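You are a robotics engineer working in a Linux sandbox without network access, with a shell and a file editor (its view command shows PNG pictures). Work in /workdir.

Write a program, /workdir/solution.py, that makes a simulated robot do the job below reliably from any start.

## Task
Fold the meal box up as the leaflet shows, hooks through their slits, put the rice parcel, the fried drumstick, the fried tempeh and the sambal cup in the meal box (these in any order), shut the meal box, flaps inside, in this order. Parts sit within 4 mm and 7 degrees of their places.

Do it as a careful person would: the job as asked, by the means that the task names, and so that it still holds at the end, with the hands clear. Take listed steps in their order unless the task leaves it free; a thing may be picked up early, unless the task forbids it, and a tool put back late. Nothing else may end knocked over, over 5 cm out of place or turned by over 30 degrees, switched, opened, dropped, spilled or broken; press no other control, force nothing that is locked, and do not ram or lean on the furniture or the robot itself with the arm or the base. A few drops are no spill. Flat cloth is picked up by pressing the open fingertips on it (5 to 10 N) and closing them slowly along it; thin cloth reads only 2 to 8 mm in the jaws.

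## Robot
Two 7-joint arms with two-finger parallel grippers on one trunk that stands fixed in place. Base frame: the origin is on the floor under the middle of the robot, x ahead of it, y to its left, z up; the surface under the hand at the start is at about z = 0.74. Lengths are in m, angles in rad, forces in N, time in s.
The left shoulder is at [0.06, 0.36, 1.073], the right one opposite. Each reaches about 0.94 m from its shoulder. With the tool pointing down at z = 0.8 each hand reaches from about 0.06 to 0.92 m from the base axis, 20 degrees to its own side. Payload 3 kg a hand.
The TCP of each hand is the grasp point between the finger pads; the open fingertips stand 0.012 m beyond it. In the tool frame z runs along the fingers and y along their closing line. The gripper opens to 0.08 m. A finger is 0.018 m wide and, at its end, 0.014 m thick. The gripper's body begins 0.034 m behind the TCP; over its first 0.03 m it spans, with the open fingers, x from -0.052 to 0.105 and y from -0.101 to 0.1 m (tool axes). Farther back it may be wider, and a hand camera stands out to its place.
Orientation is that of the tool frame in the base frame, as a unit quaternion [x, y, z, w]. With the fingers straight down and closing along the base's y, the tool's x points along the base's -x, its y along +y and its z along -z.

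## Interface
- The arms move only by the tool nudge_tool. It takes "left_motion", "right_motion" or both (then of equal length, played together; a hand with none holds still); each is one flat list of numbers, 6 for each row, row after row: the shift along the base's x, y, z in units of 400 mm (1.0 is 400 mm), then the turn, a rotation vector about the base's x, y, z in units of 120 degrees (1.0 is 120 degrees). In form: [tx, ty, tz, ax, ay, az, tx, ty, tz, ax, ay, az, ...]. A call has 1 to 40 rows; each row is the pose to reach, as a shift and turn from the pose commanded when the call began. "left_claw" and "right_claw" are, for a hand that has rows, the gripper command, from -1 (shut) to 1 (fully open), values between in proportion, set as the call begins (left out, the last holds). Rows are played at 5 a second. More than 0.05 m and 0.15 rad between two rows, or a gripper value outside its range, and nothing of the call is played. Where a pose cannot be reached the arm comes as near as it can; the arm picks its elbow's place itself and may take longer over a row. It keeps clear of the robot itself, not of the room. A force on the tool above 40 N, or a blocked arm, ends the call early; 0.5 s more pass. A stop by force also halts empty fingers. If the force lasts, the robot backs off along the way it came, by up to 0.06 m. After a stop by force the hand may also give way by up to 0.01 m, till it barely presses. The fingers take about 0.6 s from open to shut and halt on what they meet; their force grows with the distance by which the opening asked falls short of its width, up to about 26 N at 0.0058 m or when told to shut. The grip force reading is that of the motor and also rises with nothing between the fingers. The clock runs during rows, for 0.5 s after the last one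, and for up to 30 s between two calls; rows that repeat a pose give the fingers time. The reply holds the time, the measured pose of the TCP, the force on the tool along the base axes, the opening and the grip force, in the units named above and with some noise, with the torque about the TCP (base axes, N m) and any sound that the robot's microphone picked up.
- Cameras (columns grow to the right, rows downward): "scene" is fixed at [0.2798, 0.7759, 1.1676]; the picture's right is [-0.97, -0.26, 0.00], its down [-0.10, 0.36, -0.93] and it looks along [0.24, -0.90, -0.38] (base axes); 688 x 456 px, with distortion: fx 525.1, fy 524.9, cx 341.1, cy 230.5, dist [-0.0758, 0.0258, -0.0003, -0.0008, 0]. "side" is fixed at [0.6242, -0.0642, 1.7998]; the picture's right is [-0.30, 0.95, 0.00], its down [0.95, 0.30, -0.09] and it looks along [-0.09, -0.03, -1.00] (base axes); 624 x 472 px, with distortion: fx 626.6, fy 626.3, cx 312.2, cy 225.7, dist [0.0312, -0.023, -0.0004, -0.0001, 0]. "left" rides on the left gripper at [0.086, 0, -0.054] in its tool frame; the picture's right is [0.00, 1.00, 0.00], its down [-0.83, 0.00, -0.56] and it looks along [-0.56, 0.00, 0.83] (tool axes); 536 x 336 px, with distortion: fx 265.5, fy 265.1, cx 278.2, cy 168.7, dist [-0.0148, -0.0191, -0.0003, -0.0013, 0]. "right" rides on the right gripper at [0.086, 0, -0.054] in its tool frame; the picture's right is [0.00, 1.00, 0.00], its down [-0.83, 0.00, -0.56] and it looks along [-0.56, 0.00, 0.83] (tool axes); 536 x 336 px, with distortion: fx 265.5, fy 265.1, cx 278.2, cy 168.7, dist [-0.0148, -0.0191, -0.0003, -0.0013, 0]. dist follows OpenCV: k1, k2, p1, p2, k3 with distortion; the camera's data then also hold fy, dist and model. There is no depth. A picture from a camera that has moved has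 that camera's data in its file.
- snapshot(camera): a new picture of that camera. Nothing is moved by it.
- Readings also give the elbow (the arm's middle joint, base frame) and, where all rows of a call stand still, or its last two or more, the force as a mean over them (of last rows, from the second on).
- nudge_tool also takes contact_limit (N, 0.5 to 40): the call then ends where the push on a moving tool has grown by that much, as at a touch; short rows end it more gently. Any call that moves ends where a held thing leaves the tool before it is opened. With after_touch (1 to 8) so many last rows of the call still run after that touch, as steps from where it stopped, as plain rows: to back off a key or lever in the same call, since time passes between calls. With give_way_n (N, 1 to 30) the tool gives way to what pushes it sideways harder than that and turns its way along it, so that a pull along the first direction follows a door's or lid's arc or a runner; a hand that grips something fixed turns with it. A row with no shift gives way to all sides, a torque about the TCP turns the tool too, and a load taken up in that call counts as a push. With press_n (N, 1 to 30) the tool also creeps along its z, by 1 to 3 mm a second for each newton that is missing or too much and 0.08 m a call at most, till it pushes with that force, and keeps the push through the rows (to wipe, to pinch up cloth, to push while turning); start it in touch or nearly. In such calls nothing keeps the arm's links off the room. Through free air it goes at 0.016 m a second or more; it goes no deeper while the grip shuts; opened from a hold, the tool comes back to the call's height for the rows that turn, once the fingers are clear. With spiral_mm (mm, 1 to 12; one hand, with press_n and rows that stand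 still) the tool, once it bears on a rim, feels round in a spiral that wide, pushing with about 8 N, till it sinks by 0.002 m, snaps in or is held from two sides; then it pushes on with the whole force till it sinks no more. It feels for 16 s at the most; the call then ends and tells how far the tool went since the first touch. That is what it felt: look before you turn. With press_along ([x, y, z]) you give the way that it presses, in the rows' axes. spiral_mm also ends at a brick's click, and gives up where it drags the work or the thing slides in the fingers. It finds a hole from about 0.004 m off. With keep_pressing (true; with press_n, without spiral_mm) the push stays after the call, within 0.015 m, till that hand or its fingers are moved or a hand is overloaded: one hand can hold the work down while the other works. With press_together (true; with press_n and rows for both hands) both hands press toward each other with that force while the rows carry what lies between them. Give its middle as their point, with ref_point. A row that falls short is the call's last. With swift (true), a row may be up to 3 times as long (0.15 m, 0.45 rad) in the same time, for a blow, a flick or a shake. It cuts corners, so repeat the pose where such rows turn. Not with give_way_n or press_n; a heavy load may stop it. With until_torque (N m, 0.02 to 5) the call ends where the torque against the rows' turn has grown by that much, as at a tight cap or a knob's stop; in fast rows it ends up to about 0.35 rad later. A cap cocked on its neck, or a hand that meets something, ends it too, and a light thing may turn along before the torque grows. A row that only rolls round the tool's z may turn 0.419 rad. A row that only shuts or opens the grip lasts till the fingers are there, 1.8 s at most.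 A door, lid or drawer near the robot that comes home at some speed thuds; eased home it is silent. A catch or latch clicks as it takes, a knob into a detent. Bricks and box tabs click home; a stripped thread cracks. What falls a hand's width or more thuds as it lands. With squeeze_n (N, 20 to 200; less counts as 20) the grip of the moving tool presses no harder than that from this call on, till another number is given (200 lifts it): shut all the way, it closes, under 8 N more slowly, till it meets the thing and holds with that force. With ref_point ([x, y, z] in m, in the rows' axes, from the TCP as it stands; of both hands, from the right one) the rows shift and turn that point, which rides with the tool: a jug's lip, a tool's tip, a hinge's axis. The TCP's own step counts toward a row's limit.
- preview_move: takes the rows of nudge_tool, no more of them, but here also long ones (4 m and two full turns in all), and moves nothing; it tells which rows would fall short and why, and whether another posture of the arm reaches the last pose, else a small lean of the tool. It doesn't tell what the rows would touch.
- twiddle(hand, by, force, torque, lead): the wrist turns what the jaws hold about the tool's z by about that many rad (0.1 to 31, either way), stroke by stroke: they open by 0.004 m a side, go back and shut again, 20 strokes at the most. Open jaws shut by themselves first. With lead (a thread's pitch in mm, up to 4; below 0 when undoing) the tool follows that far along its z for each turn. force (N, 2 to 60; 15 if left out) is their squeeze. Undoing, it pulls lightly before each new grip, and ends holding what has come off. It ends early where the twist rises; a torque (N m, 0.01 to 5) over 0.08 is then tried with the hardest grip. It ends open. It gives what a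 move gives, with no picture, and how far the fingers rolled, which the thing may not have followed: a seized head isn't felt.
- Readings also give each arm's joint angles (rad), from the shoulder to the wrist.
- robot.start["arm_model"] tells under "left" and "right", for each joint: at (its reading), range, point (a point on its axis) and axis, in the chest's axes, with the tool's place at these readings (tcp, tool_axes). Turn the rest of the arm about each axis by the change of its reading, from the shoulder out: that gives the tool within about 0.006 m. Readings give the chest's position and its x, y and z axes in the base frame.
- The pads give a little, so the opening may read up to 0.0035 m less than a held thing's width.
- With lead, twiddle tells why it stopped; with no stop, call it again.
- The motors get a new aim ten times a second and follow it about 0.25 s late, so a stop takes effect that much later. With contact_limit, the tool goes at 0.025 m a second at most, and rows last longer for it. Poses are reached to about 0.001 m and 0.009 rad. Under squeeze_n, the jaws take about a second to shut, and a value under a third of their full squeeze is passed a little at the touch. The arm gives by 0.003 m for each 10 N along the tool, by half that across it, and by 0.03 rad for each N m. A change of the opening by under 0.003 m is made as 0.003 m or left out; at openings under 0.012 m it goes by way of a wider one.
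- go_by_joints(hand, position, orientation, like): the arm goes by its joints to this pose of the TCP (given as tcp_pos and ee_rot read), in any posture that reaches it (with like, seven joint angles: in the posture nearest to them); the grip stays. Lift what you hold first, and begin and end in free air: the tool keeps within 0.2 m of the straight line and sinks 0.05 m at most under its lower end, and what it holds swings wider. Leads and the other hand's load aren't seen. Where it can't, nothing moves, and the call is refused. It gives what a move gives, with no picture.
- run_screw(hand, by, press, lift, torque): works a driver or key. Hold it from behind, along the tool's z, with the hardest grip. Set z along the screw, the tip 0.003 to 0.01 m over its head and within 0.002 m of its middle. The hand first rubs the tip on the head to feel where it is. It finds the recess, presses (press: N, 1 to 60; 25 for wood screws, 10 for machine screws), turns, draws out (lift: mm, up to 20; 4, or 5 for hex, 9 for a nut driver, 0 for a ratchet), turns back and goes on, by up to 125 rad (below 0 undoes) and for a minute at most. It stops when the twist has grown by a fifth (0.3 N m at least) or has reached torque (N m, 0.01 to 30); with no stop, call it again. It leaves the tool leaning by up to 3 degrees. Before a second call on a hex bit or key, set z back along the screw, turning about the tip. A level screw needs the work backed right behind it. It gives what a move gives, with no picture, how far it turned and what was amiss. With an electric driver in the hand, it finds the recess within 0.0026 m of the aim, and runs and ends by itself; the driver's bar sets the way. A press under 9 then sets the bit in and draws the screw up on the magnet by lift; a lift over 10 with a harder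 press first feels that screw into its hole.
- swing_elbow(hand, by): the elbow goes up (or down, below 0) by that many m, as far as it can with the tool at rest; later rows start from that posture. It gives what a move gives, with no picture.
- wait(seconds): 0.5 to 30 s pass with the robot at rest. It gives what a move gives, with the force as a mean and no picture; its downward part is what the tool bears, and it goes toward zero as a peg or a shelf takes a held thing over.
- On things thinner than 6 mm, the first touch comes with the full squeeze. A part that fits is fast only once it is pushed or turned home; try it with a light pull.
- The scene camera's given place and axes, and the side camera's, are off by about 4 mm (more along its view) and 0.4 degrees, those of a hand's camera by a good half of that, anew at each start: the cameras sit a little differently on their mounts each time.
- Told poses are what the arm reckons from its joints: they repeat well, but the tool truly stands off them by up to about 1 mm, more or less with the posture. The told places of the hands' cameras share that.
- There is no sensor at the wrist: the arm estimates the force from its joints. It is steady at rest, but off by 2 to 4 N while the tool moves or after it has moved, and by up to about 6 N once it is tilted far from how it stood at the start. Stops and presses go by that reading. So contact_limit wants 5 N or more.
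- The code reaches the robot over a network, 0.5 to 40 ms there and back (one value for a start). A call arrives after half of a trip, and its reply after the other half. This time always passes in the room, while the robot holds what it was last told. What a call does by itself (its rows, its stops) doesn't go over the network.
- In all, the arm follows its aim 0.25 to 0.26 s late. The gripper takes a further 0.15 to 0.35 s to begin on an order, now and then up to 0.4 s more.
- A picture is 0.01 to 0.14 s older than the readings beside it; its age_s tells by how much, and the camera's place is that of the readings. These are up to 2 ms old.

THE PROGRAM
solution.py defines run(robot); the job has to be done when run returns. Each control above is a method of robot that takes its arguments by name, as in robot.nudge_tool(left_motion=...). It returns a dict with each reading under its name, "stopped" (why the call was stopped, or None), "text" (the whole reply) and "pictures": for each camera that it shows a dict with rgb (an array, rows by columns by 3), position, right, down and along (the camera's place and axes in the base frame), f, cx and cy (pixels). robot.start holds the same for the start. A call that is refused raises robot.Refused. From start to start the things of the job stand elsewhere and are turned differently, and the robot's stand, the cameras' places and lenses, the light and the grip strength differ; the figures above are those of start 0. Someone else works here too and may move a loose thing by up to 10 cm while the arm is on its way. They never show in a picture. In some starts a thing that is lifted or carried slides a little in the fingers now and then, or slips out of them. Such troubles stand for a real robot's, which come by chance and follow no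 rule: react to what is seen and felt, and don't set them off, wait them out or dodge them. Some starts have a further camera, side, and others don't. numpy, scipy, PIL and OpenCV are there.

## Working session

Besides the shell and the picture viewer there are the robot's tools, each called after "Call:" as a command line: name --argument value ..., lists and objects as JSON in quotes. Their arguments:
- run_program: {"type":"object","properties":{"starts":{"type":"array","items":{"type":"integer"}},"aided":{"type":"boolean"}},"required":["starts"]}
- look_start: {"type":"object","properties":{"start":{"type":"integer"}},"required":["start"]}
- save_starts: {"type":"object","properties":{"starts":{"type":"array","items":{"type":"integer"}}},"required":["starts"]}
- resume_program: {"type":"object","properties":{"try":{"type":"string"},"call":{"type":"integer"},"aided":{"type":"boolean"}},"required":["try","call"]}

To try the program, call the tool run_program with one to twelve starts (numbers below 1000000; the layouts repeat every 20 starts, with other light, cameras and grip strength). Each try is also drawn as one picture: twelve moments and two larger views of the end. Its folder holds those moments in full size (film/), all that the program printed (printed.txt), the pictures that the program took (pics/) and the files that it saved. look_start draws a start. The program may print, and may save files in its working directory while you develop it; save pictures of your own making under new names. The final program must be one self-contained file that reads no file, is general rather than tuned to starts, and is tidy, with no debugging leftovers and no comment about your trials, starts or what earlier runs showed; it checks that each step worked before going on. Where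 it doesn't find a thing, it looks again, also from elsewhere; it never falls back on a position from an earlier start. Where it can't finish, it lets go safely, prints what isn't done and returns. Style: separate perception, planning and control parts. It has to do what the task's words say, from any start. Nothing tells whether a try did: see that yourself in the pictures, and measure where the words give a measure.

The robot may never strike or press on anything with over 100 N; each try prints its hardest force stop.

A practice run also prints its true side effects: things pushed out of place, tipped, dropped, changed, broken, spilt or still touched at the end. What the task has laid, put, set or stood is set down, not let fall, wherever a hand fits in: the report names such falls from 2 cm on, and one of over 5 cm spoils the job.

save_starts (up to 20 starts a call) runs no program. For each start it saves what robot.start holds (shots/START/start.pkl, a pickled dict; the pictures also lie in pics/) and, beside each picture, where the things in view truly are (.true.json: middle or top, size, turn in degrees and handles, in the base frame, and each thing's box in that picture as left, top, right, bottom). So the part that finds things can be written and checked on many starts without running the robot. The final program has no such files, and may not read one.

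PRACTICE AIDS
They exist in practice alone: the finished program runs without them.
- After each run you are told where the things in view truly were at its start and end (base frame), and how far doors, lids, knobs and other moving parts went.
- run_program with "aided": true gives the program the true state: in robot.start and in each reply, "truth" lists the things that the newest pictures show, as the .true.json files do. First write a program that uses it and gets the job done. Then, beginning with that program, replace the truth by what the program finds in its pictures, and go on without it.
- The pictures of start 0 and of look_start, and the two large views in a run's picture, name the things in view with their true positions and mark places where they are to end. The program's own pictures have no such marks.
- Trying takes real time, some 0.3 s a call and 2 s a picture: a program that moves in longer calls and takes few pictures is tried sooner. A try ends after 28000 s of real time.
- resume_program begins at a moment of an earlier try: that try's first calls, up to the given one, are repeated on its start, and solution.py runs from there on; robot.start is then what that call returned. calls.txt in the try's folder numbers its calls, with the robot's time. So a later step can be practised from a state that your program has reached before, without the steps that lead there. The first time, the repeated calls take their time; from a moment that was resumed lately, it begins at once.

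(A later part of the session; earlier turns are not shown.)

View /workdir/tmp/ver_c.png

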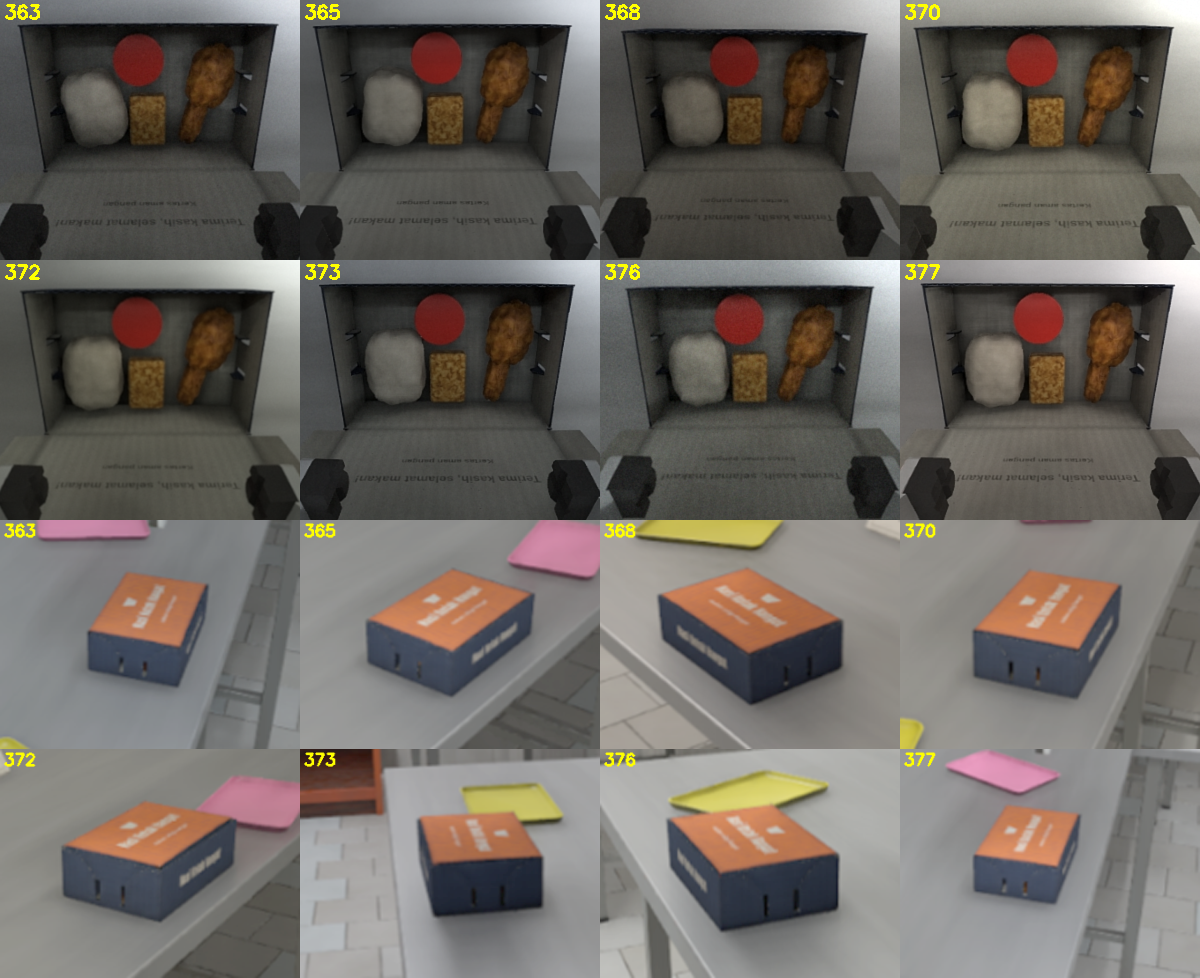

